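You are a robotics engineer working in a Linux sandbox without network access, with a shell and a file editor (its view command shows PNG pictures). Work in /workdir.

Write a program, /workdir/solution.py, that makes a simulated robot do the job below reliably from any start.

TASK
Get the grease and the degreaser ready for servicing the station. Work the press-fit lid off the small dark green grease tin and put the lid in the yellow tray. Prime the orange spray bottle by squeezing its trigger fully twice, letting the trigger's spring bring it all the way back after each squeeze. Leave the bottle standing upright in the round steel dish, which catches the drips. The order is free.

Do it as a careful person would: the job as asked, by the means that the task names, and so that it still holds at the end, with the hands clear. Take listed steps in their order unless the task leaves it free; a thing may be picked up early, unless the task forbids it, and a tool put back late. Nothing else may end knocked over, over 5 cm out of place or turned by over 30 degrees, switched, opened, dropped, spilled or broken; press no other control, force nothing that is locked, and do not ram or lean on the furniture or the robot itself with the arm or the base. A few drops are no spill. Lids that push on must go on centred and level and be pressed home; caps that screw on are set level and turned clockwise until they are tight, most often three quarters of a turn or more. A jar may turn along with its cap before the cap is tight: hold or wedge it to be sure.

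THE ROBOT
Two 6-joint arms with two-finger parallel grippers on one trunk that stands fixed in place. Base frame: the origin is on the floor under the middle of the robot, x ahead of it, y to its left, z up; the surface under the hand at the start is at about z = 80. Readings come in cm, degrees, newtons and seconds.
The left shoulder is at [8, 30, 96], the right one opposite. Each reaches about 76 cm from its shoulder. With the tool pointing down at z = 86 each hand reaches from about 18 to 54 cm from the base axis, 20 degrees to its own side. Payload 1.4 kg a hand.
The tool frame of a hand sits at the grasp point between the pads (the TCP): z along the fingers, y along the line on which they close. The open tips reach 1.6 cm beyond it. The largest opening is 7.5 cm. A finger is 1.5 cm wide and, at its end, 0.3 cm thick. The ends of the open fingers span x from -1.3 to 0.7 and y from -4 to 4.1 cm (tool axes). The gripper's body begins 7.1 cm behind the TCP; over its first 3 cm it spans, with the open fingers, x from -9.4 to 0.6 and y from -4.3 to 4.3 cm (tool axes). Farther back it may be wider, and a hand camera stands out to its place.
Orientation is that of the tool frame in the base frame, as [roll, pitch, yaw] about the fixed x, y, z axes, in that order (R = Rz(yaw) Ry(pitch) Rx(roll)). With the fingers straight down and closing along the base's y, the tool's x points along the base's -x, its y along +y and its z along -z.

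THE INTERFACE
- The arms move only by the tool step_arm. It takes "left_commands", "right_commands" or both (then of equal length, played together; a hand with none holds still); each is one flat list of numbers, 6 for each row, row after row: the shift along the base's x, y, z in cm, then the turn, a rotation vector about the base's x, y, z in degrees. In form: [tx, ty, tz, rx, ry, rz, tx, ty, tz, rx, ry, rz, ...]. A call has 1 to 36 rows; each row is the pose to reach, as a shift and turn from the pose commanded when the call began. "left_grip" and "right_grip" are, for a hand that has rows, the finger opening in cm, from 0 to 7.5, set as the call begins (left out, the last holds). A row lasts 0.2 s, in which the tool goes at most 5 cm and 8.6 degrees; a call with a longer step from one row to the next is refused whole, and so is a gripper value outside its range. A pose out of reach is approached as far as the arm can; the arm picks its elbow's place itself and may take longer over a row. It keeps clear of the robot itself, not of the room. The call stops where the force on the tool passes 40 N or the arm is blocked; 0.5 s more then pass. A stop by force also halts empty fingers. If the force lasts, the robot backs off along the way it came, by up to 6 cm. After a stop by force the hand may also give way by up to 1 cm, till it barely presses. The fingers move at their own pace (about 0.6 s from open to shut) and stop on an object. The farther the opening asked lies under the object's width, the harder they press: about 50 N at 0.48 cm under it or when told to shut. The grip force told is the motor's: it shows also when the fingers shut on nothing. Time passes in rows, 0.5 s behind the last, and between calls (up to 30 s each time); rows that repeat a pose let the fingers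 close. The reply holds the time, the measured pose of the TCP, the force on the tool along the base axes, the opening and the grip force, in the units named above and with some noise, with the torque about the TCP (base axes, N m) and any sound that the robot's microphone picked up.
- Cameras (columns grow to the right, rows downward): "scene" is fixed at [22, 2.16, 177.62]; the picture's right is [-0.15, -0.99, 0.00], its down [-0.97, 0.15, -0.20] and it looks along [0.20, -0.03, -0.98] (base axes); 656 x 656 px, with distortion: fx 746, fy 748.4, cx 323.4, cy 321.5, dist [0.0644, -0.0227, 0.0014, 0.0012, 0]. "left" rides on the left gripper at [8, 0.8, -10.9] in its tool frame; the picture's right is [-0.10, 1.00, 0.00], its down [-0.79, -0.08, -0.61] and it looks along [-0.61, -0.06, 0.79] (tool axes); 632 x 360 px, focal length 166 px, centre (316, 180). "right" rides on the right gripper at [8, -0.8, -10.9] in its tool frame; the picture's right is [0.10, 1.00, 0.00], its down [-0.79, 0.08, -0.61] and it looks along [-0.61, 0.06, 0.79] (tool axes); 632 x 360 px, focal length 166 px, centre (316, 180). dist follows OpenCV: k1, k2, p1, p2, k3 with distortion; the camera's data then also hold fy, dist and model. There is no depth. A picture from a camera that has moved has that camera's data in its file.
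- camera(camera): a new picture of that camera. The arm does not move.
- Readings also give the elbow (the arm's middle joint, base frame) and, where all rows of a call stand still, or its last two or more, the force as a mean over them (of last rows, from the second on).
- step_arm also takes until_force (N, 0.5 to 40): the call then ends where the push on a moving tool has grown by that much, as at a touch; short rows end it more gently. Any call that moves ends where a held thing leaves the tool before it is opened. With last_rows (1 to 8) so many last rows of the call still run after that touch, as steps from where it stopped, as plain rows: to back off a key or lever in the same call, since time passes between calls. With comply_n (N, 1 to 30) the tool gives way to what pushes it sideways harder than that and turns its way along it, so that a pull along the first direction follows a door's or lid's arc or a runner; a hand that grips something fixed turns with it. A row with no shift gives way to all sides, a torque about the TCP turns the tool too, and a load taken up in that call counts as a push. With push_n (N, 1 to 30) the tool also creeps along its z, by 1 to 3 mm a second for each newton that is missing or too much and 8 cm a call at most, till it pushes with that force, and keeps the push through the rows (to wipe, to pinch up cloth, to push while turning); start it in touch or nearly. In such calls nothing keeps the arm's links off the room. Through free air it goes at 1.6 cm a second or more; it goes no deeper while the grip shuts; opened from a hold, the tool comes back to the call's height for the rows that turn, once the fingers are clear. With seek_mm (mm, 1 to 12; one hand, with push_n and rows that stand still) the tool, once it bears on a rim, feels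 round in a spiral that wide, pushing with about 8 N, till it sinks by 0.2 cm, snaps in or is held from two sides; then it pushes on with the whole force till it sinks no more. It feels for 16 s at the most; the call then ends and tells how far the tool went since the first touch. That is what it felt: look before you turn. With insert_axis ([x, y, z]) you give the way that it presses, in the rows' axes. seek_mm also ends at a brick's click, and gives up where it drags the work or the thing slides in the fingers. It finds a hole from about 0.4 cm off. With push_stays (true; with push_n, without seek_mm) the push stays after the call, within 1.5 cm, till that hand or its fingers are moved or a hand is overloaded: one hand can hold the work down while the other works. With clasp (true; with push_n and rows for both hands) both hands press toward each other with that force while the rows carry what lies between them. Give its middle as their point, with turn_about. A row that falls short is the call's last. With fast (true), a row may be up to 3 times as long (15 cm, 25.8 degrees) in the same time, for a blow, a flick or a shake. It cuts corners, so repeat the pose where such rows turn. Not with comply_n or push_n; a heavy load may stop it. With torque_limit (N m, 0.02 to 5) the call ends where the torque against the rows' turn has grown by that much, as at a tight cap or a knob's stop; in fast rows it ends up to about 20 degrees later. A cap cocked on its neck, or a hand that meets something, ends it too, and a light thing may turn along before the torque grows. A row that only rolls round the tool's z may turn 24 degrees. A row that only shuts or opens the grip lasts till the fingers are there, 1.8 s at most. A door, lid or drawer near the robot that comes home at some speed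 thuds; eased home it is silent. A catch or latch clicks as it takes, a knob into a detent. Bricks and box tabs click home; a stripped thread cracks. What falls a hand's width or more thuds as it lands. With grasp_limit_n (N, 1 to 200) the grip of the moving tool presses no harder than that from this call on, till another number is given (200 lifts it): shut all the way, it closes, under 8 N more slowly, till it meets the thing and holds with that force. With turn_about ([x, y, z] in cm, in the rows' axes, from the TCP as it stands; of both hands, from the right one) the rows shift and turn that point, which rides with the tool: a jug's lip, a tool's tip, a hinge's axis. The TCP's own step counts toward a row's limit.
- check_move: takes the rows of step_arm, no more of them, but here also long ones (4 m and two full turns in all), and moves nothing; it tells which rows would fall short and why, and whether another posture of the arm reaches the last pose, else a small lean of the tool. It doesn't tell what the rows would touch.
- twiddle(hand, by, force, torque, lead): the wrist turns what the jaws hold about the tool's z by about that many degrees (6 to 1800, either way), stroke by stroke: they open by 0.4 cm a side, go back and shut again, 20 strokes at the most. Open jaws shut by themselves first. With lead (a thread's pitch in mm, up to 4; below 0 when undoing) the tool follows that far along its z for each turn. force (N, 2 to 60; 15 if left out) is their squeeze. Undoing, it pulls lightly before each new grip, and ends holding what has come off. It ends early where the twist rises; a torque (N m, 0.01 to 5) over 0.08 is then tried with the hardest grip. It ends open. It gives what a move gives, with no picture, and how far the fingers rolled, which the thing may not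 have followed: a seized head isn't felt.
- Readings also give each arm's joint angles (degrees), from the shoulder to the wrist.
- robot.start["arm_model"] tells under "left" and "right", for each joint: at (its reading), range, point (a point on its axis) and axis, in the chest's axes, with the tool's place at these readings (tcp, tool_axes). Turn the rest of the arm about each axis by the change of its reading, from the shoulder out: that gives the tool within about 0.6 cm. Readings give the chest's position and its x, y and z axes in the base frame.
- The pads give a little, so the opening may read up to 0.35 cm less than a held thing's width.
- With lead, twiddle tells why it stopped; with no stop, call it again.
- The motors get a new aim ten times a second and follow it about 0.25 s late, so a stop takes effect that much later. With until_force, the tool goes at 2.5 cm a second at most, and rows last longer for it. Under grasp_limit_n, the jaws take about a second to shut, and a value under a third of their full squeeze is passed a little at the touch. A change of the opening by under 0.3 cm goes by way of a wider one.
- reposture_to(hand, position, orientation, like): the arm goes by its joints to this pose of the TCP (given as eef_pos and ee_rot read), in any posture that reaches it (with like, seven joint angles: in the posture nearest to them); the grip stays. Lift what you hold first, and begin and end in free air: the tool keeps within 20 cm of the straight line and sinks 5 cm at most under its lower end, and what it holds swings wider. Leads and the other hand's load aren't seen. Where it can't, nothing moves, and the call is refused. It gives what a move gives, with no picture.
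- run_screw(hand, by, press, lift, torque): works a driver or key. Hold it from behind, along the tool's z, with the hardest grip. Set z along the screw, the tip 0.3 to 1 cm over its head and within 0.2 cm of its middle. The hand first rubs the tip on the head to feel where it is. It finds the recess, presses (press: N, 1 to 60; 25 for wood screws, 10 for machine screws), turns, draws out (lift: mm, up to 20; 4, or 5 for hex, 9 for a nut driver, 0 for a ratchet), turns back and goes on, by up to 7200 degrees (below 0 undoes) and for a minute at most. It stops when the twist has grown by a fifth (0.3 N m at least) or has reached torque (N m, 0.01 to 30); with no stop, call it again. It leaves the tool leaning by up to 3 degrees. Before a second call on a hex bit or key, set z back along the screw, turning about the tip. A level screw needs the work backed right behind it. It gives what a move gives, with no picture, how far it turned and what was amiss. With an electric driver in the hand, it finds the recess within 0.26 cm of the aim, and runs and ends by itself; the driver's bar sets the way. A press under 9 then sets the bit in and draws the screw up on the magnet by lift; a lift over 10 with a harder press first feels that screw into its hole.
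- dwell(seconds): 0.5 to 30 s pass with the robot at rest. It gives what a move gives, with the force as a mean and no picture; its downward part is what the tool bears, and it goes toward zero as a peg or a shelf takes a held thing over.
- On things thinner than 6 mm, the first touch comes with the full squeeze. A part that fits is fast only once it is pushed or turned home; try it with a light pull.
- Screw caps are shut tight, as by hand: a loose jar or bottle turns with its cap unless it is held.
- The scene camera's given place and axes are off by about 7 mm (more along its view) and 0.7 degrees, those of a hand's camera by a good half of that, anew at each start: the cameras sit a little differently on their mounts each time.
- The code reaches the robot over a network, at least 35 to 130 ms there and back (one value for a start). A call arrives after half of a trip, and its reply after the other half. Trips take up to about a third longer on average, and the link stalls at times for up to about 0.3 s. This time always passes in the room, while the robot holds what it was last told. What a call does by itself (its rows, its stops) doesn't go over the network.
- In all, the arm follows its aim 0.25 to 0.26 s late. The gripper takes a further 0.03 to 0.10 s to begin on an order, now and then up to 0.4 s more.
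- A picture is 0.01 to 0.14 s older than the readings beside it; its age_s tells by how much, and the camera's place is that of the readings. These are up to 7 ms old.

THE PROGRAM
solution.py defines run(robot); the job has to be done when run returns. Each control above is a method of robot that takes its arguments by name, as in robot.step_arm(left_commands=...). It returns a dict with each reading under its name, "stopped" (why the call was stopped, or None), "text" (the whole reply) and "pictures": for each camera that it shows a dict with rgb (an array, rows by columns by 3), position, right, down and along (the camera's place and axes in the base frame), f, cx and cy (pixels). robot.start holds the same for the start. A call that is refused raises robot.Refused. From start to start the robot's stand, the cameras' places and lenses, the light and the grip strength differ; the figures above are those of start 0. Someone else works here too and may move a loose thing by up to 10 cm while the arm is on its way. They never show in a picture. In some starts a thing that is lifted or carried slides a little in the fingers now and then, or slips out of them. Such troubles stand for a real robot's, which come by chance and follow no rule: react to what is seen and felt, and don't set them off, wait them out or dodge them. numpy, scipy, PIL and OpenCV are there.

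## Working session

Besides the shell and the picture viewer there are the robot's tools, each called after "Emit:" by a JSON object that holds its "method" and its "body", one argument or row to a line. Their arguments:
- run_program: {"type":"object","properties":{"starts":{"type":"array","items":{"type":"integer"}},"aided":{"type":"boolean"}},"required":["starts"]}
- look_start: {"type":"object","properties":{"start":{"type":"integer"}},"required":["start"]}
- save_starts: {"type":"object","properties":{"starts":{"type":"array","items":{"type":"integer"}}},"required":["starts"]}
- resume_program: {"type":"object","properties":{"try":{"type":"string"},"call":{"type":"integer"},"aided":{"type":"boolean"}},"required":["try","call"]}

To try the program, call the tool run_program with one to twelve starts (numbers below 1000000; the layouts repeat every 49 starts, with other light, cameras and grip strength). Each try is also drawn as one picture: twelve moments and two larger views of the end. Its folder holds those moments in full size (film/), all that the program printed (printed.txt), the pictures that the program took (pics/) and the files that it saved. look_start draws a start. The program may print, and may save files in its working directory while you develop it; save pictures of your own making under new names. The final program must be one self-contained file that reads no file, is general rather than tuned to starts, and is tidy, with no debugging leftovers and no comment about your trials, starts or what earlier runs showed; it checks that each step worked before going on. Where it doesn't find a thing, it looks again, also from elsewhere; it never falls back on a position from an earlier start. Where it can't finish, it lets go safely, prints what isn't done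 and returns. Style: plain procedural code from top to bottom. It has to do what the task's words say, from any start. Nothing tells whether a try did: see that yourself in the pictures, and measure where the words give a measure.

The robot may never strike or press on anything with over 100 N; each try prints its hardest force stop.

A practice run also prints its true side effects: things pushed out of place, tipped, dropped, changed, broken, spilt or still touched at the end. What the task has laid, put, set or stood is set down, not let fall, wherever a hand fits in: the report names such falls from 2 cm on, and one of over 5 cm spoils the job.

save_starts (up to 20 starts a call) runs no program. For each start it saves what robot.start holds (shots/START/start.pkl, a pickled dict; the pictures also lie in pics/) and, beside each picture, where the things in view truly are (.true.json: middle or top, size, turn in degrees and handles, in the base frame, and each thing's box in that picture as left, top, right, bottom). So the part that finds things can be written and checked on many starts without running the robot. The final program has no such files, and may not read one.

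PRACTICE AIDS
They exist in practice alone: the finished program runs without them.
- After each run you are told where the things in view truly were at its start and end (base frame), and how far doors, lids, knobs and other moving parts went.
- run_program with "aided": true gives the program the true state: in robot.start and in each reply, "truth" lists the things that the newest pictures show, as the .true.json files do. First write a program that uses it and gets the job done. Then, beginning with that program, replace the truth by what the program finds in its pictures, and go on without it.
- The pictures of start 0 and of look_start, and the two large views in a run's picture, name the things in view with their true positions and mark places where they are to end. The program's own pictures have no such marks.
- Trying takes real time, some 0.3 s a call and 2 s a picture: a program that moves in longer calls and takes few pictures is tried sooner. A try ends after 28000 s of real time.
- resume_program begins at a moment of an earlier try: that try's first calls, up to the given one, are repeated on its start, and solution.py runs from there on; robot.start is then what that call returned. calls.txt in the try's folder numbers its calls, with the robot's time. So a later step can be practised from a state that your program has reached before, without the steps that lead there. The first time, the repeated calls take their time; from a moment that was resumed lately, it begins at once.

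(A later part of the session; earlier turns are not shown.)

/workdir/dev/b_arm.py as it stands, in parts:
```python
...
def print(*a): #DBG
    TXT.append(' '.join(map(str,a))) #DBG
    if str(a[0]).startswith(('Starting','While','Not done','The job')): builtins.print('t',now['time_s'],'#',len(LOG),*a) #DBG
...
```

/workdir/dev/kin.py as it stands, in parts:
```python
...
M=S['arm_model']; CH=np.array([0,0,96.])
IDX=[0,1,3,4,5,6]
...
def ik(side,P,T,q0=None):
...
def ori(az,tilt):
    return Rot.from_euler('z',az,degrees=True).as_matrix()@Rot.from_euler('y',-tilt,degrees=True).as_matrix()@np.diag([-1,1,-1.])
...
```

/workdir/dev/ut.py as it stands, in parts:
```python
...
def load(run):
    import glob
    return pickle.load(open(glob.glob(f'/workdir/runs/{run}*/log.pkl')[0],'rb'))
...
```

```bash
cd /workdir/dev; for r in ../runs/040_start10[0-57] ../runs/039_*; do echo "== $r"; python3 - "$r" <<'E'
import sys,re
L=open(sys.argv[1]+'/dbg.txt').read().split('\n')
w=[i for i,l in enumerate(L) if l.startswith('watch')]
k=[i for i in w if i<w[0]+25][-1]
n=0
for l in L[k-2:k+12]:
    if l.startswith(('mv','see')):
        print(re.sub(r'\s+',' ',re.sub(r'\[\[.*','',l))[:200]); n+=1
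        if n>=7: break
E
done
```

```text
== ../runs/040_start100
mv r 45.3 n 2 by [ 0.03 -0.13 0.06] [-5.1 -2.4 0.9] lag [ 0.7 0. 5.1 0.9 -10.2 0.4] p [ 47.2 -26.57 103.48] q [4.1, -14.7, 145.1, -34.7, 89.5, 4.2] w 3.23
see#12 t 45.3 r bottle [ 48.2 -25.5 88.47] [-1.54 -4.07] 92 | 0.72 d 0.1 tip [ 0.08 -0.99 14.86] w 3.23 
mv r 52.3 n 7 by [-0.37 -0. -9.96] [-1.3 9.4 3.9] lag [ 0.3 -0. 0.8 -0. -0.9 -0.1] p [ 47.22 -26.5 97.87] q [1.6, -4.3, 152.5, -52.3, 82.7, 3.5] w 3.23
see#14 t 52.3 r bottle [ 48.12 -25.4 82.89] [-0.69 -3.93] 99 | 0.73 d 0.1 tip [ 0.03 -0.87 14.83] w 3.23 
mv r 55.5 n 1 by [0. 0. 0.] [0 0 0] lag [ 0.3 -0.1 0.8 0.1 -0.9 -0.3] p [ 47.22 -26.43 97.87] q [1.6, -4.3, 152.4, -52.1, 82.6, 3.4] w 3.54
see#15 t 55.5 r bottle [ 48.08 -25.48 82.86] [-0.21 -2.82] 101 | 0.67 d 0.1 tip [-0.12 -0.76 14.86] w 3.54 
mv r 58.5 n 1 by [0. 0. 0.] [0 0 0] lag [ 0.3 -0.2 0.8 0. -1. -0.4] p [ 47.22 -26.29 97.86] q [1.9, -4.4, 152.4, -52.0, 82.8, 3.5] w 4.25
== ../runs/040_start101
mv r 58.8 n 2 by [-0.14 -0.15 0.28] [-4.9 -3. 4.2] lag [ 0.3 0. 6.4 2.1 -11.3 0.3] p [ 57.14 -21.85 102.75] q [9.5, 10.6, 126.3, -44.4, 91.5, 0.0] w 3.25
see#14 t 58.8 r bottle [ 57.98 -21.78 87.7 ] [0.19 0.37] 97 | 0.74 d 0.1 tip [-0.02 -0.69 14.98] w 3.25 
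mv r 65.8 n 9 by [ 0.13 -0.16 -11.02] [-2.9 9.2 -3.2] lag [ 0.4 0.1 0.4 0.6 -0.8 -0.4] p [ 57.18 -22.05 97.71] q [10.6, 18.9, 131.3, -58.9, 94.9, -1.7] w 3.26
see#16 t 65.8 r bottle [ 57.63 -22.57 82.58] [1.35 2.29] 88 | 0.70 d 0.8 tip [ 0.1 -0.78 15.13] w 3.26 
mv r 68.9 n 1 by [0. 0. 0.] [0 0 0] lag [ 0.4 0.1 0.4 0.6 -0.8 -0.2] p [ 57.2 -22.08 97.73] q [10.6, 18.9, 131.3, -58.8, 95.1, -1.7] w 3.67
see#17 t 68.9 r bottle [ 57.67 -22.83 82.58] [0.66 3.61] 94 | 0.67 d 0.3 tip [-0.12 -0.94 15.15] w 3.67 
mv r 71.3 n 1 by [-0.03 0.27 -0.01] [0 0 0] lag [ 0.3 0.3 0.4 0.6 -0.8 0.1] p [ 57.19 -22.03 97.73] q [10.8, 18.9, 131.2, -58.8, 95.7, -1.7] w 3.67
== ../runs/040_start102
mv r 63.6 n 1 by [ 0.12 -0.33 -0.4 ] [-3.5 -1.8 0.1] lag [ 0.9 0.3 5.2 3.8 -9.6 0. ] p [ 53.54 -17.27 101.37] q [22.1, 7.4, 128.6, -38.4, 111.7, 1.5] w 3.25
see#15 t 63.6 r bottle [ 53.35 -17.87 86.3 ] [4.58 2.44] 105 | 0.76 d 0.1 tip [-0.18 -0.55 14.98] w 3.25 
mv r 70.9 n 9 by [ -0.46 -0.21 -11.27] [-4.4 8.5 -4. ] lag [ 0.2 0.2 0. 0.3 -0.2 0.1] p [ 53.73 -17.42 95.27] q [23.6, 18.6, 133.2, -55.0, 117.4, 0.6] w 3.25
see#17 t 70.9 r bottle [ 53.76 -18.27 80.2 ] [3.6 3.07] 98 | 0.74 d 0.1 tip [-0.15 -0.6 14.99] w 3.25 
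mv r 74.0 n 1 by [0. 0. 0.] [0 0 0] lag [ 0.2 0.2 -0. 0.2 -0.1 0.3] p [ 53.8 -17.4 95.34] q [23.7, 18.6, 133.0, -55.0, 117.7, 0.7] w 3.69
see#18 t 74.0 r bottle [ 53.72 -18.23 80.07] [5.84 2.26] 97 | 0.70 d 0.1 tip [ 0.1 -0.12 15.21] w 3.69 
mv r 76.9 n 1 by [0. 0. 0.] [0 0 0] lag [ 0.1 0.2 -0.1 0.1 0. 0.1] p [ 53.84 -17.39 95.37] q [23.7, 18.6, 133.0, -55.0, 117.5, 0.7] w 4.14
== ../runs/040_start103
mv r 48.8 n 2 by [ 0.01 -0.43 0.15] [-4.7 -3.2 -0.2] lag [ 0.7 -0. 5.5 2. -10.3 -0. ] p [ 53.32 -22.13 101.61] q [11.8, 4.0, 135.4, -45.5, 97.6, 2.8] w 3.26
see#13 t 48.8 r bottle [ 53.85 -21.59 86.35] [ 1.43 -1.83] 94 | 0.77 d 0.0 tip [ 0.02 -0.69 15.18] w 3.26 
mv r 56.5 n 9 by [ -0.55 -0. -11.93] [-3.4 11.3 -0.3] lag [ 0.2 0. -0.4 -0.1 0.6 -0. ] p [ 53.34 -22.16 95.57] q [12.0, 14.9, 140.5, -61.0, 98.1, 1.7] w 3.26
see#15 t 56.5 r bottle [ 53.47 -21.98 80.32] [ 2.97 -0.52] 95 | 0.74 d 0.3 tip [ 0. -0.68 15.19] w 3.26 
mv r 59.4 n 1 by [0. 0. 0.] [0 0 0] lag [ 0.1 0.1 -0.4 -0.1 0.6 -0. ] p [ 53.37 -22.21 95.56] q [12.0, 14.9, 140.5, -61.0, 98.0, 1.7] w 3.58
see#16 t 59.4 r bottle [ 53.49 -22.02 80.24] [ 3.38 -0.71] 94 | 0.72 d 0.1 tip [ 0.07 -0.57 15.26] w 3.58 
mv r 62.7 n 1 by [0. 0. 0.] [0 0 0] lag [ 0.1 0.1 -0.4 -0.1 0.6 0.1] p [ 53.39 -22.24 95.56] q [11.9, 14.9, 140.4, -61.0, 98.0, 1.7] w 4.2
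== ../runs/040_start104
mv r 41.2 n 2 by [ 0.16 -0.31 -0.02] [-4.9 -3. 1.1] lag [ 0.8 0.1 4.9 2.2 -9.9 0.2] p [ 47.33 -22.1 102.4 ] q [12.5, -11.3, 145.0, -37.5, 95.4, 3.9] w 3.24
see#13 t 41.2 r bottle [ 47.88 -21.21 87.15] [ 1.96 -2.85] 97 | 0.71 d 0.0 tip [-0. -0.52 15.12] w 3.24 
mv r 48.5 n 8 by [ -0.64 -0.05 -10.92] [-3.4 9.6 -0.9] lag [ 0. 0. -0.2 0.1 0.6 -0.2] p [ 47.52 -22.05 96.61] q [13.0, 0.8, 152.2, -57.6, 96.3, 2.5] w 3.24
see#15 t 48.5 r bottle [ 48.26 -21.54 81.35] [ 1.2 -1.44] 97 | 0.73 d 0.1 tip [-0.01 -0.53 15.13] w 3.24 
mv r 52.4 n 1 by [0. 0. 0.] [0 0 0] lag [ 0. 0.1 -0.2 0.1 0.6 -0.2] p [ 47.53 -22.08 96.61] q [13.0, 0.8, 152.2, -57.6, 96.2, 2.5] w 3.53
see#16 t 52.4 r bottle [ 48.15 -21.66 81.36] [ 2.32 -0.89] 103 | 0.67 d 0.2 tip [-0.08 -0.33 15.13] w 3.53 
mv r 55.6 n 1 by [0. 0. 0.] [0 0 0] lag [ 0. 0.1 -0.2 0.1 0.6 -0.2] p [ 47.52 -22.08 96.61] q [13.0, 0.8, 152.2, -57.6, 96.2, 2.5] w 4.24
== ../runs/040_start105
mv r 53.4 n 2 by [ 0.2 -0.13 0.42] [-3.9 -2.7 0.5] lag [ 0.8 -0. 5.1 0.8 -10.2 0. ] p [ 53.46 -27.29 101.94] q [5.4, 2.0, 134.5, -40.6, 96.4, 1.0] w 3.24
see#13 t 53.4 r bottle [ 53.94 -27.2 86.71] [ 1.09 -0.47] 92 | 0.74 d 0.0 tip [-0.03 -0.82 15.08] w 3.24 
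mv r 60.0 n 9 by [ -0.75 -0.02 -11.25] [-2.2 10. -0.9] lag [ 0.1 0. -0.2 -0.1 0.2 -0.1] p [ 53.37 -27.36 95.95] q [5.8, 12.5, 140.9, -58.0, 97.6, -0.4] w 3.24
see#15 t 60.0 r bottle [ 53.69 -27.63 80.7 ] [1.26 0.84] 90 | 0.73 d 0.3 tip [ 0. -0.94 15.13] w 3.24 
mv r 63.4 n 1 by [0. 0. 0.] [0 0 0] lag [ 0.1 0. -0.2 -0.1 0.3 -0.1] p [ 53.37 -27.39 95.97] q [5.8, 12.4, 140.9, -58.0, 97.5, -0.3] w 3.59
see#16 t 63.4 r bottle [ 53.76 -27.59 80.63] [1.49 0.46] 85 | 0.74 d 0.1 tip [ 0.1 -0.8 15.22] w 3.59 
mv r 66.3 n 1 by [0. 0. 0.] [0 0 0] lag [ 0.1 0.1 -0.2 -0.1 0.3 0. ] p [ 53.37 -27.41 95.97] q [5.8, 12.4, 140.9, -58.0, 97.5, -0.3] w 4.2
== ../runs/040_start107
mv r 53.0 n 2 by [-0.02 -0.27 0.29] [-3.8 -2.8 0.2] lag [ 0.6 -0. 6.1 2.1 -10.9 -0.2] p [ 57.75 -22.2 102.13] q [12.9, 11.8, 121.5, -36.0, 107.0, 11.9] w 3.23
see#13 t 53.0 r bottle [ 57.81 -19.57 87.08] [ 3.52 -10.03] 86 | 0.74 d 0.6 tip [-0.05 -0.59 15.17] w 3.23 
mv r 60.2 n 10 by [ -0.7 -0.17 -11.98] [-4.1 7.9 4.2] lag [ 0.2 -0.2 -0.2 -0.2 0.1 -0.5] p [ 57.43 -22.13 96.48] q [11.4, 20.1, 130.1, -56.2, 100.8, 9.3] w 3.23
see#15 t 60.2 r bottle [ 57.97 -19.79 81.37] [ 1.45 -8.69] 91 | 0.74 d 0.1 tip [-0.02 -0.67 15.2 ] w 3.23 
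mv r 63.0 n 1 by [0. 0. 0.] [0 0 0] lag [ 0.2 -0.2 -0.2 -0.2 0.1 -0.5] p [ 57.45 -22.16 96.46] q [11.3, 20.2, 130.1, -56.2, 100.8, 9.3] w 4.02
see#16 t 63.0 r bottle [ 57.86 -19.87 81.35] [ 2.74 -8.08] 94 | 0.66 d 0.1 tip [-0.16 -0.45 15.21] w 4.02 
mv r 65.7 n 1 by [0. 0. 0.] [0 0 0] lag [ 0.2 -0.2 -0.2 -0.2 0.1 -0.5] p [ 57.46 -22.17 96.47] q [11.3, 20.2, 130.1, -56.2, 100.8, 9.3] w 4.26
== ../runs/039_start11
mv r 52.5 n 1 by [-0.1 -0.24 0.46] [-3.2 -2.7 -1.5] lag [ 0.3 0.2 5.5 3.1 -10. 0.3] p [ 53.11 -21. 103.78] q [17.1, 3.1, 133.7, -45.8, 109.8, 4.8] w 3.25
see#15 t 52.5 r bottle [ 53.95 -20.32 88.37] [ 0.68 -2.72] 99 | 0.79 d 0.2 tip [-0.11 -0.57 15.41] w 3.25 
mv r 58.4 n 8 by [ 0.2 0.1 -10.79] [-3. 9.8 2.5] lag [ 0.4 0. 0.3 0.5 -0.7 -0.2] p [ 53.23 -20.72 98.18] q [16.1, 12.1, 139.1, -59.6, 105.8, 4.7] w 3.25
see#17 t 58.4 r bottle [ 53.47 -20.15 82.76] [ 2.86 -2.07] 106 | 0.76 d 0.4 tip [-0.16 -0.56 15.44] w 3.25 
mv r 60.8 n 1 by [0. 0. 0.] [0 0 0] lag [ 0.4 -0.1 0.3 0.3 -0.6 -0.5] p [ 53.26 -20.59 98.15] q [16.1, 12.2, 139.1, -59.8, 105.5, 4.9] w 3.53
see#18 t 60.8 r bottle [ 53.43 -20.22 82.7 ] [ 2.8 -0.98] 107 | 0.74 d 0.1 tip [-0.29 -0.61 15.46] w 3.53 
mv r 63.7 n 1 by [0. 0. 0.] [0 0 0] lag [ 0.3 -0.1 0.3 0.3 -0.8 -0.4] p [ 53.29 -20.58 98.11] q [16.2, 12.2, 138.9, -59.4, 105.7, 4.9] w 4.14
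== ../runs/039_start24
mv r 47.0 n 3 by [ 0.1 -0.15 0.19] [-3.5 -4.2 -8. ] lag [ 0.8 0.4 4.4 3.3 -9. -0.1] p [ 48.99 -22.06 101.1 ] q [23.3, -0.8, 138.9, -40.7, 126.4, 2.4] w 3.25
see#12 t 47.0 r bottle [ 49.18 -22.96 85.89] [2.22 2.69] 94 | 0.73 d 0.1 tip [-0.23 -0.75 15.1 ] w 3.25 
mv r 52.9 n 7 by [ -0.35 -0.06 -10.17] [-1.8 8.7 -4.6] lag [0.1 0.4 0.1 0.8 0.1 0.6] p [ 49.34 -22.08 95.21] q [25.2, 12.6, 141.9, -56.7, 133.6, 3.9] w 3.25
see#14 t 52.9 r bottle [ 49.63 -22.87 79.99] [1.98 1.99] 85 | 0.74 d 0.1 tip [-0.18 -0.71 15.1 ] w 3.25 
mv r 55.7 n 1 by [0. 0. 0.] [0 0 0] lag [0.1 0.3 0.1 0.6 0.1 0.6] p [ 49.34 -22.03 95.22] q [25.2, 12.6, 141.9, -56.7, 133.7, 4.1] w 3.66
see#15 t 55.7 r bottle [ 50.02 -22.74 79.82] [ 4.03 -0.22] 73 | 0.77 d 0.4 tip [ 0.18 0.32 15.26] w 3.66 
mv r 57.9 n 1 by [0. 0. 0.] [0 0 0] lag [ 0.2 0.3 0.2 0.7 -0.4 0.6] p [ 49.29 -22.01 95.08] q [25.3, 12.6, 141.8, -56.0, 133.6, 4.2] w 4.23
== ../runs/039_start25
mv r 59.6 n 1 by [ 0.17 -0.47 0.25] [-3.6 -1.9 1.8] lag [ 0.9 -0. 5.6 1.6 -10.7 -0. ] p [ 54.18 -26.88 101.28] q [8.8, 4.4, 130.7, -36.3, 105.5, 1.9] w 3.26
see#15 t 59.6 r bottle [ 54.2 -27.13 86.04] [2.99 0.59] 93 | 0.81 d 0.0 tip [-0.14 -0.76 15.07] w 3.26 
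mv r 65.6 n 7 by [ -0.68 -0.18 -10.21] [-1.8 8.6 -0.5] lag [ 0.4 -0. 0.9 0.2 -1.4 -0.3] p [ 53.97 -27.06 95.73] q [8.8, 13.0, 137.4, -52.4, 105.7, 1.3] w 3.26
see#17 t 65.6 r bottle [ 54.04 -27.47 80.49] [2.92 1.19] 94 | 0.79 d 0.1 tip [-0.15 -0.72 15.08] w 3.26 
mv r 68.5 n 1 by [0. 0. 0.] [0 0 0] lag [ 0.3 -0. 0.8 0.2 -1.3 -0.2] p [ 54.05 -27.03 95.83] q [8.9, 13.0, 137.2, -52.3, 106.0, 1.3] w 3.65
see#18 t 68.5 r bottle [ 54.07 -27.38 80.41] [5.01 1.09] 93 | 0.77 d 0.1 tip [-0.15 -0.2 15.28] w 3.65 
mv r 70.7 n 1 by [0. 0. 0.] [0 0 0] lag [ 0.3 -0. 0.6 0.1 -0.8 -0.1] p [ 54.11 -27.04 96.04] q [8.8, 13.0, 137.2, -52.8, 105.8, 1.3] w 4.15
== ../runs/039_start26
mv r 50.3 n 12 by [ 3.84 -16.91 0.22] [ 0.3 -4.3 -10.3] lag [ 0.6 0.2 4.8 3.1 -9.7 -0.1] p [ 49.88 -26.64 101.27] q [16.5, -0.1, 140.4, -45.8, 123.5, -0.5] w 3.23
see#14 t 50.3 r bottle [ 50.01 -27.79 85.99] [2.52 3.48] 90 | 0.74 d 0.4 tip [-0.25 -0.73 15.24] w 3.23 
mv r 56.2 n 7 by [-0.38 -0.35 -9.85] [-4.2 8.9 6.9] lag [ 0.3 -0.2 -0.1 -0.5 0.3 -0.3] p [ 49.79 -26.62 96.41] q [13.1, 8.2, 148.3, -63.3, 113.0, -1.6] w 3.23
see#16 t 56.2 r bottle [ 50.17 -27.72 81.15] [1.75 3.65] 97 | 0.78 d 0.1 tip [-0.24 -0.7 15.23] w 3.23 
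mv r 59.2 n 1 by [0. 0. 0.] [0 0 0] lag [ 0.1 -0.4 -0.2 -0.6 0.5 -1. ] p [ 49.95 -26.4 96.43] q [13.1, 8.5, 148.0, -63.6, 112.3, -1.6] w 3.53
see#17 t 59.2 r bottle [ 50.32 -27.66 81.1 ] [4.31 4.28] 98 | 0.72 d 0.2 tip [-0.16 -0.03 15.33] w 3.53 
mv r 61.6 n 1 by [0. 0. 0.] [0 0 0] lag [ 0.1 -0.4 -0.2 -0.6 0.5 -1. ] p [ 49.96 -26.38 96.43] q [13.1, 8.5, 148.0, -63.6, 112.3, -1.6] w 4.15
== ../runs/039_start28
mv r 48.3 n 2 by [ 0.27 -0.36 0.2 ] [-3.6 -3. -1.3] lag [ 0.9 0.3 5.1 3.5 -9.5 0.1] p [ 54.55 -17.77 101.86] q [21.0, 8.4, 126.0, -36.7, 111.2, 0.8] w 3.25
see#13 t 48.3 r bottle [ 55.29 -18.37 86.61] [0.76 2.18] 87 | 0.76 d 0.1 tip [ 0.04 -0.64 15.07] w 3.25 
mv r 54.8 n 8 by [ -0.52 -0.3 -11.67] [-4.4 11.2 6.1] lag [ 0.4 -0.1 0.1 -0.6 -0.5 -0.3] p [ 54.54 -17.64 95.11] q [18.2, 16.7, 132.2, -49.2, 101.9, 0.5] w 3.25
see#15 t 54.8 r bottle [ 54.44 -18.16 79.87] [4.15 2.33] 98 | 0.76 d 0.3 tip [-0.01 -0.58 15.07] w 3.25 
mv r 57.7 n 1 by [0. 0. 0.] [0 0 0] lag [ 0.3 -0. 0.1 -0.4 -0.2 0. ] p [ 54.62 -17.71 95.12] q [18.2, 16.9, 132.2, -49.5, 102.3, 0.3] w 3.65
see#16 t 57.7 r bottle [ 54.46 -18.13 79.85] [3.77 2.05] 96 | 0.69 d 0.0 tip [-0.05 -0.73 15.11] w 3.65 
mv r 60.0 n 1 by [0. 0. 0.] [0 0 0] lag [ 0.3 -0. 0.1 -0.4 -0.3 0. ] p [ 54.62 -17.71 95.11] q [18.2, 16.9, 132.2, -49.5, 102.2, 0.3] w 4.23
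== ../runs/039_start9
mv r 45.3 n 2 by [-0.11 -0.09 -0.51] [-3.7 -1.2 -2.5] lag [ 0.5 0.3 5.3 2.4 -9.9 -0.3] p [ 57.68 -21.55 103.14] q [15.2, 11.9, 121.5, -38.6, 112.0, 11.7] w 3.26
see#15 t 45.3 r bottle [ 58.47 -19.31 88.01] [ 0.69 -8.75] 91 | 0.76 d 0.0 tip [-0.11 -0.61 15.22] w 3.26 
mv r 52.0 n 9 by [ -0.3 -0.15 -12.01] [-3.5 10.7 0. ] lag [ 0.3 0.1 -0.1 -0. -0.2 0.3] p [ 57.63 -21.48 96.54] q [15.6, 20.9, 127.0, -52.3, 113.0, 10.9] w 3.26
see#17 t 52.0 r bottle [ 57.94 -19.55 81.35] [ 2.59 -7.64] 93 | 0.75 d 0.3 tip [-0.13 -0.57 15.24] w 3.26 
mv r 54.8 n 1 by [0. 0. 0.] [0 0 0] lag [ 0.3 0.1 -0.1 -0. -0.2 0. ] p [ 57.67 -21.56 96.53] q [15.4, 20.9, 127.0, -52.3, 112.5, 10.8] w 3.65
see#18 t 54.8 r bottle [ 58.19 -19.58 81.31] [ 1.02 -8.38] 81 | 0.72 d 0.3 tip [ 0.19 -0.76 15.25] w 3.65 
mv r 57.1 n 1 by [0. 0. 0.] [0 0 0] lag [ 0.3 0.1 -0. 0. -0.3 0.1] p [ 57.66 -21.53 96.52] q [15.5, 20.9, 127.0, -52.2, 112.5, 10.9] w 4.15
```

```bash
cd /workdir/dev; grep -h -o "\['[a-z]* hand out of reach.*" ../runs/0[34]*/dbg.txt | sed -E 's/[0-9]+(\.[0-9])?/N/g' | sort | uniq -c | sort -rn | head; grep -l "out of reach" ../runs/0[34]*/dbg.txt; grep -c "out of reach" ../runs/0[34]*/dbg.txt | grep -v ":0"; grep -rl check_move ../runs/*/solution.py | head -3; grep -n "" ../runs/040_start106/calls.txt | sed -n 40,56p | cut -c1-250; cat mk.py
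```

```text
     96 ['left hand out of reach, approached as far as the arm can: row N (row N: the arm would meet the other arm; short by N cm and N degrees)']
     25 ['right hand out of reach, approached as far as the arm can: row N (row N: joint N at its end (N is at the shoulder); short by N cm and N degrees)']
      4 ['right hand out of reach, approached as far as the arm can: row N (row N: joint N at its end (N is at the shoulder); short by N cm and N degrees)', 'stops so far: N']
      2 ['left hand out of reach, approached as far as the arm can: row N (row N: joint N at its end (N is at the shoulder); short by N cm and N degrees)']
../runs/037_start11/dbg.txt
../runs/037_start18/dbg.txt
../runs/037_start23/dbg.txt
../runs/038_start11/dbg.txt
../runs/038_start20/dbg.txt
../runs/038_start23/dbg.txt
../runs/038_start25/dbg.txt
../runs/038_start9/dbg.txt
../runs/040_start100/dbg.txt
../runs/040_start101/dbg.txt
../runs/040_start106/dbg.txt
../runs/037_start11/dbg.txt:2
../runs/037_start18/dbg.txt:3
../runs/037_start23/dbg.txt:7
../runs/038_start11/dbg.txt:79
../runs/038_start20/dbg.txt:7
../runs/038_start23/dbg.txt:1
../runs/038_start25/dbg.txt:9
../runs/038_start9/dbg.txt:7
../runs/040_start100/dbg.txt:3
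../runs/040_start101/dbg.txt:1
../runs/040_start106/dbg.txt:14
40:40 54.0 s camera
41:41 57.1 s step_arm
42:42 57.2 s camera
43:43 59.5 s camera
44:44 62.6 s step_arm
45:45 62.7 s camera
46:46 66.1 s step_arm
47:47 66.5 s camera
48:48 67.9 s step_arm
49:49 68.0 s camera
50:50 69.5 s step_arm
51:51 69.6 s camera
52:52 71.1 s step_arm
53:53 71.2 s camera
54:54 72.7 s step_arm
55:55 72.8 s camera
56:56 74.2 s step_arm
# usage: mk.py run logindex body.py  -> solution.py for resume_program, with that run's camera mounts and the fit of that picture
import sys; from ut import *
L=load(sys.argv[1]); ms={}
for n,c,r,_ in L:
    if n!='scene' and n not in ms:
        p,R=pose(r,n); ms[n]=dict({k:c[k] for k in('f','cx','cy')},position=(R.T@(c['position']-p)).tolist(),**{a:(R.T@c[a]).tolist() for a in('right','down','along')})
_,place,rot=L[int(sys.argv[2])][1].get('fit',(0,np.zeros(3),np.eye(3)))
src=''.join(open(f).read() for f in('a_vision.py','b_arm.py','c_main.py'))
src+=f'''
def run(robot):
    now.update(robot.start)
    for h in ('left','right'): aims[h]=pose(h)
    for h,m in {ms}.items(): mounts[h]={{k:np.array(v) if type(v) is list else v for k,v in m.items()}}
    try: body(robot,np.array({place.tolist()}),np.array({rot.tolist()}))
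    except Trouble as why: print('TROUBLE',why)
    finally: pickle.dump(LOG,open('log.pkl','wb'))
'''+open(sys.argv[3]).read()
open('../solution.py','w').write(src)
import glob
calls=[l.split() for l in open(glob.glob(f'/workdir/runs/{sys.argv[1]}*/calls.txt')[0])]
print('call',[c[0] for c in calls if c[-1]=='camera'][int(sys.argv[2])+(2 if calls[0][-1]=='camera' else 0)])
```

```bash
cd /workdir/dev; cat kin.py ut.py sub.py; python3 - <<'E'
import pickle
L=pickle.load(open('../runs/040_start106/log.pkl','rb'))
print(L[17][2]['text']); print(L[19][2]['text'])
E
```

```text
import numpy as np, pickle
from scipy.spatial.transform import Rotation as Rot
from scipy.optimize import least_squares
S=pickle.load(open('/workdir/shots/0/start.pkl','rb'))
M=S['arm_model']; CH=np.array([0,0,96.])
IDX=[0,1,3,4,5,6]
def fk(side,q,links=False):
    m=M[side]; R=np.eye(3); t=np.zeros(3); pts=[]
    for k,i in enumerate(IDX):
        a=np.array(m['axis'][i]); p=np.array(m['point'][i])
        pts.append(R@p+t+CH)
        r=Rot.from_rotvec(a/np.linalg.norm(a)*np.radians(q[k]-m['at'][i])).as_matrix()
        t=t+R@(p-r@p); R=R@r
    P=R@np.array(m['tcp'])+t+CH; T=R@np.array(m['tool_axes']).T
    return (P,T,pts) if links else (P,T)
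def ik(side,P,T,q0=None):
    m=M[side]; lo=np.array([m['range'][i][0] for i in IDX]); hi=np.array([m['range'][i][1] for i in IDX])
    def res(q):
        p,t=fk(side,q); return np.r_[p-P,Rot.from_matrix(t@T.T).as_rotvec()*20]
    best=None
    for s in ([q0] if q0 is not None else [[0,26,92,30,90,0],[0,26,92,30,90,90],[0,26,92,30,90,-90]]):
        r=least_squares(res,np.clip(s,lo+1,hi-1),bounds=(lo,hi),max_nfev=40)
        if best is None or r.cost<best.cost: best=r
        if best.cost<1e-4: break
    return best.x,np.sqrt(2*best.cost)
def ori(az,tilt):
    return Rot.from_euler('z',az,degrees=True).as_matrix()@Rot.from_euler('y',-tilt,degrees=True).as_matrix()@np.diag([-1,1,-1.])
if __name__=='__main__':
    np.set_printoptions(precision=1,suppress=True)
    for side in M:
        m=M[side]; T=np.array(m['tool_axes']).T
        for i in IDX: print(side,i,T.T@(np.array(m['point'][i])-m['tcp']))
    for P in [(45.2,-4,97.5),(55.2,-4,97.5),(50,1,97.5),(45,-9,97.5),(48,-26,98.5),(58,-21,98.5),(38,-26,98.5),(35,-9,97.5)]:
        for tilt in (90,75,60):
            print(P,tilt,*ik('right',np.array(P),ori(0,tilt)))
import numpy as np,cv2,pickle
from scipy.spatial.transform import Rotation as Rot
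np.set_printoptions(precision=2,suppress=True,linewidth=200)
def proj(c,P):
    P=np.asarray(P,float)-c['position']
    z=P@c['along']; x=P@c['right']/z; y=P@c['down']/z
    if 'dist' in c:
        k1,k2,p1,p2,k3=c['dist']; r2=x*x+y*y; g=1+k1*r2+k2*r2*r2+k3*r2**3
        x,y=x*g+2*p1*x*y+p2*(r2+2*x*x),y*g+p1*(r2+2*y*y)+2*p2*x*y
    return np.stack([x*c['f']+c['cx'],y*c.get('fy',c['f'])+c['cy']],-1)
def pose(r,h): return np.array(r[h+'_eef_pos'],float),Rot.from_euler('xyz',r[h+'_ee_rot'],degrees=True).as_matrix()
def rect(c,O,U,V,ur,vr,s=30,grid=1):
    us=np.arange(*ur,1/s); vs=np.arange(*vr,1/s)[::-1]
    A,B=np.meshgrid(us,vs)
    uv=proj(c,np.array(O)+A[...,None]*np.array(U)+B[...,None]*np.array(V)).astype('f4')
    im=cv2.remap(c['rgb'],uv[...,0],uv[...,1],cv2.INTER_CUBIC)
    o=im.copy()
    for u in range(int(np.ceil(ur[0])),int(ur[1])+1,grid):
        x=int((u-ur[0])*s); cv2.line(o,(x,0),(x,im.shape[0]),(0,255,255),1); cv2.putText(im,str(u),(x+2,12),0,.4,(255,0,0),1)
    for v in range(int(np.ceil(vr[0])),int(vr[1])+1,grid):
        y=int((vr[1]-v)*s); cv2.line(o,(0,y),(im.shape[1],y),(0,255,255),1); cv2.putText(im,str(v),(2,y-2),0,.4,(255,0,0),1)
    return cv2.addWeighted(im,.8,o,.2,0)
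def save(im,n='/workdir/z.png'): cv2.imwrite(n,np.ascontiguousarray(im[...,::-1]))
def load(run):
    import glob
    return pickle.load(open(glob.glob(f'/workdir/runs/{run}*/log.pkl')[0],'rb'))
def pics(L):
    last=None
    for t,r in L:
        if 'time_s' in r: last=r
        for n,c in r.get('pictures',{}).items(): yield t,n,c,last,r
def sub(path,pairs):
    s=open(path).read()
    for a,b in pairs:
        if type(a) is tuple:
            i=s.index(a[0]); j=s.index(a[1],i) if a[1] else len(s); s=s[:i]+b+s[j:]
        else:
            assert s.count(a)==1,(path,s.count(a),a)
            s=s.replace(a,b)
    open(path,'w').write(s)
time_s: 62.6
left_eef_pos: [31.21, 34.0, 99.11]
left_ee_rot: [179.9, 25.0, -179.8]
left_force: [1.2, -0.2, 0.8]
left_torque: [0.02, -0.04, 0.04]
left_gripper_width: 7.5
left_grip_force: 0.1
left_joint angles: [-10.1, -17.0, 0.0, 117.3, 55.1, 85.9, -9.0]
left_elbow: [0.4, 29.11, 121.32]
right_eef_pos: [48.75, -27.11, 98.84]
right_ee_rot: [17.2, 83.2, -5.7]
right_force: [0.4, -0.4, -3.9]
right_torque: [0.01, 0.02, 0.0]
right_gripper_width: 3.27
right_grip_force: 38.8
right_joint angles: [19.1, 13.3, 0.0, 148.9, -81.0, 131.8, -3.8]
right_elbow: [13.89, -27.53, 121.49]
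right hand out of reach, approached as far as the arm can: row 10 (row 10: joint 4 at its end (1 is at the shoulder); short by 0.7 cm and 1.0 degrees)
right joints allow a turn about the tool's z of: [20.0, -40.0]
chest position: [0.03, 0.01, 95.99]
chest axes: [[1.0, 0.0, -0.0001], [0.0, 1.0, 0.0], [0.0001, 0.0, 1.0]]
time_s: 67.9
left_eef_pos: [31.2, 34.0, 99.11]
left_ee_rot: [179.9, 25.0, -179.8]
left_force: [1.6, -0.1, 0.4]
left_torque: [0.06, -0.03, 0.01]
left_gripper_width: 7.5
left_grip_force: 0.0
left_joint angles: [-10.2, -17.0, 0.0, 117.3, 55.1, 85.9, -9.0]
left_elbow: [0.4, 29.11, 121.32]
right_eef_pos: [49.04, -27.02, 101.76]
right_ee_rot: [31.4, 75.7, 8.5]
right_force: [-2.0, 0.6, 0.8]
right_torque: [-0.04, 0.08, -0.05]
right_gripper_width: 3.58
right_grip_force: 0.0
right_joint angles: [19.0, 13.1, 0.0, 148.1, -87.5, 131.5, -3.4]
right_elbow: [13.43, -27.44, 121.46]
right hand out of reach, approached as far as the arm can: row 3 (row 3: joint 4 at its end (1 is at the shoulder); short by 0.6 cm and 1.0 degrees)
right joints allow a turn about the tool's z of: [20.0, -40.0]
chest position: [0.02, 0.01, 95.99]
chest axes: [[1.0, 0.0, 0.0], [0.0, 1.0, 0.0], [0.0, 0.0, 1.0]]
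```

```bash
cd /workdir/dev; for r in 040_start100 040_start101 038_start25 038_start20 037_start23; do echo == $r; grep -B2 -A1 "out of reach" ../runs/$r/dbg.txt | sed -E 's/ +/ /g; s/out of reach, approached as far as the arm can//' | cut -c1-260 | head -12; done; python3 - <<'E'
from kin import *
np.set_printoptions(precision=1,suppress=True)
m=M['right']; T=np.array(m['tool_axes']).T
for i in IDX: print(i,T.T@(np.array(m['point'][i])-m['tcp']),m['range'][i])
# wrist angle for set-down poses
for P in [(48,-26,96.5),(48,-26,98.8),(50,-26,98.8),(48,-21,98.8),(45,-9,97.4)]:
  for tilt in (84,90,97,104):
    print(P,tilt,[ '%d:%.0f'%(h,ik('right',np.array(P),ori(h,tilt),[10,10,145,-60,100,0])[0][3]) for h in (-60,-45,-30,-15,0,15,30,45,60)])
E
```

```text
== 040_start100
find#22 dish 0.58 [ 48. -26. 80.] 0.0 
find#23 bottle 0.42 [43.04 15.21 80. ] 322 0.87 [ 48.12 -25.86 81.4 ] 103 
note r t 86.5 p [35.86, -28.65, 97.74] F [3.8, -1.4, -0.3] w 7.51 0.0 q [-6, -42, 175, -40, 74, -1] ['right hand : row 3 (row 3: joint 3 at its end (1 is at the shoulder); short by 1.9 cm and 4.0 degrees)']
mv r 86.5 n 3 by [ 3.52 7.03 -2.96] [ 1. -10. 12.9] lag [ 0.4 1.6 -1.1 0.4 -2.3 2.8] p [ 35.86 -28.65 97.74] q [-6.0, -41.8, 174.9, -40.2, 74.3, -0.9] w 7.51
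--
mv r 133.0 n 1 by [-0.91 -0.2 -0.47] [-0.1 0.8 0.3] lag [ 0.4 1.4 -0.9 0.4 -2.2 2.8] p [ 43.6 -24.11 97.78] q [5.0, -5.9, 163.8, -68.7, 81.0, -0.2] w 7.49
mv r 133.7 n 1 by [-0.99 -0.25 -0.08] [ 0. -0. -0.1] lag [ 0.5 1.4 -0.6 0.5 -2.9 2.7] p [ 42.53 -24.29 97.34] q [4.8, -7.9, 166.1, -68.4, 80.8, -0.2] w 7.49
note r t 134.9 p [37.62, -25.67, 98.01] F [5.1, 1.9, -1.5] w 7.49 0.0 q [1, -28, 175, -58, 78, 0] ['right hand : row 3 (row 3: joint 3 at its end (1 is at the shoulder); short by 1.0 cm and 0.0 degrees)']
mv r 134.9 n 3 by [-5.75 -1.51 0.27] [ 0.1 -0.6 -0.1] lag [-0.3 1.2 -1. 0.6 -2.8 2.8] p [ 37.62 -25.67 98.01] q [1.4, -27.9, 174.9, -57.9, 77.6, -0.3] w 7.49
note r t 135.7 p [37.41, -25.97, 98.55] F [2.2, 0.8, -0.5] w 7.49 0.1 q [0, -30, 175, -56, 76, 0] ['right hand : row 1 (row 1: joint 3 at its end (1 is at the shoulder); short by 2.4 cm and 0.0 degrees)']
mv r 135.7 n 2 by [-4.62 -3. 0.99] [0. 0. 0.] lag [-4.7 -1.5 -0.5 0.6 -2.1 2.7] p [ 37.41 -25.97 98.55] q [0.3, -30.3, 175.0, -56.3, 76.5, -0.3] w 7.49
== 040_start101
mv r 138.5 n 1 by [-0.97 -0.32 -0.15] [-0. 0. -0.3] lag [-0.1 -0. 0.4 0.4 -0.7 -0.2] p [ 52.58 -21.21 97.39] q [8.9, 13.9, 143.4, -68.3, 83.8, -4.0] w 7.51
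mv r 139.6 n 3 by [-5.72 -1.56 -0.15] [-0. 0.1 -0.2] lag [-0.2 0. 0.2 0.3 -0.5 -0.1] p [ 46.95 -22.81 97.46] q [7.5, 3.3, 156.8, -71.2, 82.7, -3.9] w 7.51
note r t 141.0 p [36.81, -25.03, 99.13] F [4.9, -1.1, -1.2] w 7.51 0.0 q [4, -36, 175, -51, 80, -4] ['right hand : row 4 (row 4: joint 3 at its end (1 is at the shoulder); short by 1.0 cm and 0.0 degrees)']
mv r 141.0 n 5 by [-13.95 -3. 1.54] [0. 0. 0.] lag [-4. -0.8 0.1 0.3 -0.1 0.1] p [ 36.81 -25.03 99.13] q [4.2, -35.7, 174.8, -50.7, 79.6, -3.9] w 7.51
== 038_start25
 settle left [0.33 0.09 0.64] [ 0.94 -0.11 -0.48]
see#62 t 235.7 l open tin [48.24 1.7 80.8 ] [17.88 23.79] -39 | 0.90 d 1.8 tip [-0.7 0.39 6.04] w 6.44 [[49.2, 4.2, 83.3], -83.0, 33]
note l t 237.7 p [49.48, 5.21, 84.76] F [7.6, 12.9, 4.4] w 6.4 0.1 q [19, 46, 78, 32, 54, -4] ['left hand : row 3 (row 3: the arm would meet the other arm; short by 1.0 cm and 1.0 degrees)']
mv l 237.7 n 3 by [-0.3 -1.57 -1.56] [ 0.1 0.9 -0.6] lag [-4.5 -4.1 -2.4 -0.4 6.8 -5.1] p [49.48 5.21 84.76] q [18.7, 45.9, 77.8, 32.5, 53.9, -4.2] w 6.4
note l t 238.5 p [49.49, 5.2, 84.75] F [6.8, 13.6, 4.6] w 6.4 0.1 q [19, 46, 78, 32, 54, -4] ['left hand : row 1 (row 1: the arm would meet the other arm; short by 1.0 cm and 1.0 degrees)']
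mv l 238.5 n 1 by [-0.18 -0.78 0.58] [-0.9 0.3 -0.3] lag [-4.6 -4.9 -1.8 -1.3 7. -5.4] p [49.49 5.2 84.75] q [18.7, 45.9, 77.8, 32.5, 53.9, -4.2] w 6.4
note l t 239.4 p [49.49, 5.19, 84.75] F [7.5, 11.8, 4.6] w 6.4 0.0 q [19, 46, 78, 32, 54, -4] ['left hand : row 1 (row 1: the arm would meet the other arm; short by 1.0 cm and 1.0 degrees)']
mv l 239.4 n 1 by [-0.19 -0.77 0.59] [-0.9 0.3 -0.3] lag [-4.8 -5.6 -1.2 -2.2 7.3 -5.8] p [49.49 5.19 84.75] q [18.7, 45.9, 77.8, 32.4, 53.9, -4.2] w 6.4
note l t 240.2 p [49.5, 5.18, 84.75] F [8.3, 13.0, 4.7] w 6.4 0.1 q [19, 46, 78, 32, 54, -4] ['left hand : row 1 (row 1: the arm would meet the other arm; short by 1.0 cm and 1.0 degrees)']
mv l 240.2 n 1 by [-0.19 -0.76 0.59] [-0.9 0.4 -0.3] lag [-5. -6.4 -0.6 -3.1 7.6 -6.1] p [49.5 5.18 84.75] q [18.7, 45.9, 77.8, 32.4, 53.9, -4.2] w 6.4
 settle left [ 0.2 0.75 -0.59] [-0.9 0.35 -0.3 ]
see#63 t 240.2 l open tin [48.32 1.55 81.01] [18.14 24.48] -39 | 0.92 d 0.3 tip [-0.48 1.04 3.7 ] w 6.4 [[49.3, 4.1, 83.3], -83.0, 32]
== 038_start20
 settle left [ 0.51 -0.09 0.15] [ 0.64 0.55 -0.79]
see#63 t 227.5 l open tin [45.73 2.29 80.84] [ 6.77 29.87] -34 | 0.91 d 0.4 tip [0.78 0.36 4.32] w 6.42 [[46.6, 4.7, 83.3], -80.0, 34]
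note l t 228.8 p [46.67, 5.53, 85.55] F [15.8, 11.4, 15.8] w 6.41 0.1 q [20, 36, 94, 20, 55, -2] ['left hand : row 1 (row 1: the arm would meet the other arm; short by 0.4 cm and 0.0 degrees)']
mv l 228.8 n 1 by [-0.86 -0.02 -0.3 ] [ 0.5 0.4 -0.6] lag [ -9.2 -0.6 -6.3 8. 12.8 -10.3] p [46.67 5.53 85.55] q [19.6, 35.8, 94.5, 20.4, 55.1, -2.0] w 6.41
note l t 229.6 p [46.67, 5.52, 85.55] F [15.1, 11.1, 15.7] w 6.41 0.1 q [20, 36, 94, 20, 55, -2] ['left hand : row 1 (row 1: the arm would meet the other arm; short by 0.8 cm and 1.0 degrees)']
mv l 229.6 n 1 by [-0.74 -0.09 -0.23] [-0. 0.7 -0.9] lag [ -9.9 -0.7 -6.6 8. 13.5 -11.3] p [46.67 5.52 85.55] q [19.6, 35.8, 94.5, 20.4, 55.1, -2.0] w 6.41
note l t 230.4 p [46.67, 5.52, 85.55] F [15.2, 11.8, 16.0] w 6.41 0.1 q [20, 36, 94, 20, 55, -2] ['left hand : row 1 (row 1: the arm would meet the other arm; short by 0.8 cm and 1.0 degrees)']
mv l 230.4 n 1 by [-0.74 -0.08 -0.23] [-0. 0.7 -0.9] lag [-10.7 -0.8 -6.8 8.1 14.2 -12.2] p [46.67 5.52 85.55] q [19.6, 35.8, 94.5, 20.4, 55.1, -2.0] w 6.41
note l t 231.1 p [46.68, 5.52, 85.55] F [15.1, 11.1, 15.5] w 6.41 0.1 q [20, 36, 94, 20, 55, -2] ['left hand : row 1 (row 1: the arm would meet the other arm; short by 0.8 cm and 1.0 degrees)']
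mv l 231.1 n 1 by [-0.74 -0.08 -0.23] [ 0. 0.8 -0.9] lag [-11.4 -0.8 -7. 8. 15. -13.1] p [46.68 5.52 85.55] q [19.6, 35.8, 94.5, 20.4, 55.1, -2.0] w 6.41
 settle left [0.75 0.08 0.23] [-0.07 0.83 -0.83]
see#64 t 231.1 l open tin [45.58 2.26 80.75] [ 6.74 29.93] -34 | 0.92 d 0.2 tip [0.77 0.44 4.39] w 6.41 [[46.6, 4.7, 83.3], -80.0, 34]
== 037_start23
see#16 t 70.8 r bottle [ 54.12 -21.2 85.53] [ 3. -2.39] 91 | 0.54 d 0.1 tip [-0.01 -1.1 16.63] w 3.44 [[53.8, -20.8, 97.8], -93.0, 2] [[54.0, -18.0, 104.7], -0.0]
watch 0.28 0.38 [ 56.25 -25.25 80. ] [[53.0, -21.0, 82.1], -90.0, 0]
note r t 76.3 p [54.35, -21.77, 97.42] F [2.4, 2.2, -6.5] w 3.44 32.9 q [16, 23, 140, -80, 110, 6] ['right hand : row 10 (row 10: joint 4 at its end (1 is at the shoulder); short by 0.7 cm and 1.0 degrees)']
mv r 76.3 n 10 by [ 0.13 -0.32 -11.28] [-6.6 9.1 -0.2] lag [ 0.2 -0.2 -1.2 -1.5 0. -0.1] p [ 54.35 -21.77 97.42] q [15.7, 22.6, 140.0, -79.9, 109.7, 6.1] w 3.44
--
mv r 95.1 n 2 by [-0.02 -0.55 -0.09] [0 0 0] lag [ 0. -0.7 -1.4 -2.7 0.5 -1.3] p [ 54.44 -23.78 97.25] q [11.5, 22.7, 141.3, -81.6, 104.5, 7.9] w 4.32
mv r 95.9 n 1 by [-0.59 0.03 -0.08] [0. 0. 0.] lag [ 0.1 -0.7 -1.5 -3. 0.1 -1.6] p [ 53.81 -23.82 97.27] q [11.5, 21.3, 142.9, -81.3, 104.3, 8.3] w 4.32
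note r t 96.7 p [53.81, -23.82, 97.27] F [3.0, 2.6, -8.1] w 4.32 0.0 q [12, 21, 143, -81, 104, 8] ['right hand : row 1 (row 1: joint 4 at its end (1 is at the shoulder); short by 0.9 cm and 1.0 degrees)']
mv r 96.7 n 1 by [-0.66 0.11 -0.19] [-0.3 -0.4 -0.3] lag [-0.6 -0.6 -1.7 -3.3 -0.2 -1.8] p [ 53.81 -23.82 97.27] q [11.5, 21.3, 142.9, -81.3, 104.3, 8.3] w 4.32
note r t 97.5 p [53.2, -23.73, 97.21] F [2.8, -0.6, -5.1] w 4.32 0.0 q [12, 20, 144, -82, 104, 8] ['right hand : row 1 (row 1: joint 4 at its end (1 is at the shoulder); short by 0.9 cm and 1.0 degrees)']
mv r 97.5 n 1 by [-1.45 0.15 -0.29] [-0.3 -0.4 -0.3] lag [-1.4 -0.5 -2. -3.5 -1. -2.3] p [ 53.2 -23.73 97.21] q [11.9, 20.4, 144.3, -81.5, 104.5, 8.2] w 4.32
note r t 98.3 p [52.35, -23.84, 97.49] F [3.1, 0.3, -8.0] w 4.33 0.0 q [12, 18, 146, -81, 105, 8] ['right hand : row 1 (row 1: joint 4 at its end (1 is at the shoulder); short by 1.0 cm and 1.0 degrees)']
0 [33.7  0.3 -3.4] [-148.0, 173.0]
1 [31.7  0.2 -7.5] [-88.0, 118.0]
3 [ 19.8   0.  -31.1] [2.0, 175.0]
4 [ -4.4  -0.  -24. ] [-88.0, 88.0]
5 [ -8.3  -0.  -16.6] [2.0, 178.0]
6 [ -4.4   0.  -13.1] [-118.0, 118.0]
(48, -26, 96.5) 84 ['-60:32', '-45:-37', '-30:-50', '-15:-55', '0:-57', '15:-56', '30:-54', '45:-48', '60:-29']
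(48, -26, 96.5) 90 ['-60:-59', '-45:-66', '-30:-69', '-15:-71', '0:-72', '15:-71', '30:-70', '45:-68', '60:-65']
(48, -26, 96.5) 97 ['-60:-88', '-45:-88', '-30:-88', '-15:-88', '0:-88', '15:-88', '30:-88', '45:-88', '60:-88']
(48, -26, 96.5) 104 ['-60:-88', '-45:-88', '-30:-88', '-15:-88', '0:-88', '15:-88', '30:-88', '45:-88', '60:-88']
(48, -26, 98.8) 84 ['-60:37', '-45:-31', '-30:-44', '-15:-48', '0:-49', '15:-49', '30:-47', '45:-41', '60:-23']
(48, -26, 98.8) 90 ['-60:-54', '-45:-60', '-30:-62', '-15:-63', '0:-63', '15:-63', '30:-63', '45:-62', '60:-59']
(48, -26, 98.8) 97 ['-60:-88', '-45:-88', '-30:-85', '-15:-82', '0:-81', '15:-81', '30:-83', '45:-86', '60:-88']
(48, -26, 98.8) 104 ['-60:-88', '-45:-88', '-30:-88', '-15:-88', '0:-88', '15:-88', '30:-88', '45:-88', '60:-88']
(50, -26, 98.8) 84 ['-60:26', '-45:-32', '-30:-43', '-15:-48', '0:-49', '15:-49', '30:-47', '45:-41', '60:-24']
(50, -26, 98.8) 90 ['-60:-55', '-45:-59', '-30:-61', '-15:-63', '0:-63', '15:-63', '30:-62', '45:-61', '60:-57']
(50, -26, 98.8) 97 ['-60:-88', '-45:-88', '-30:-83', '-15:-81', '0:-80', '15:-80', '30:-81', '45:-84', '60:-88']
(50, -26, 98.8) 104 ['-60:-88', '-45:-88', '-30:-88', '-15:-88', '0:-88', '15:-88', '30:-88', '45:-88', '60:-88']
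(48, -21, 98.8) 84 ['-60:88', '-45:-17', '-30:-40', '-15:-46', '0:-49', '15:-49', '30:-48', '45:-45', '60:-34']
(48, -21, 98.8) 90 ['-60:88', '-45:-58', '-30:-61', '-15:-63', '0:-63', '15:-63', '30:-63', '45:-62', '60:-60']
(48, -21, 98.8) 97 ['-60:-88', '-45:-88', '-30:-86', '-15:-82', '0:-81', '15:-81', '30:-81', '45:-83', '60:-88']
(48, -21, 98.8) 104 ['-60:-88', '-45:-88', '-30:-88', '-15:-88', '0:-88', '15:-88', '30:-88', '45:-88', '60:-88']
(45, -9, 97.4) 84 ['-60:88', '-45:88', '-30:-18', '-15:-42', '0:-50', '15:-53', '30:-54', '45:-52', '60:-49']
(45, -9, 97.4) 90 ['-60:88', '-45:88', '-30:-60', '-15:-63', '0:-66', '15:-67', '30:-68', '45:-67', '60:-66']
(45, -9, 97.4) 97 ['-60:-88', '-45:-88', '-30:-88', '-15:-88', '0:-85', '15:-85', '30:-85', '45:-85', '60:-86']
(45, -9, 97.4) 104 ['-60:-88', '-45:-88', '-30:-88', '-15:-88', '0:-88', '15:-88', '30:-88', '45:-88', '60:-88']
```

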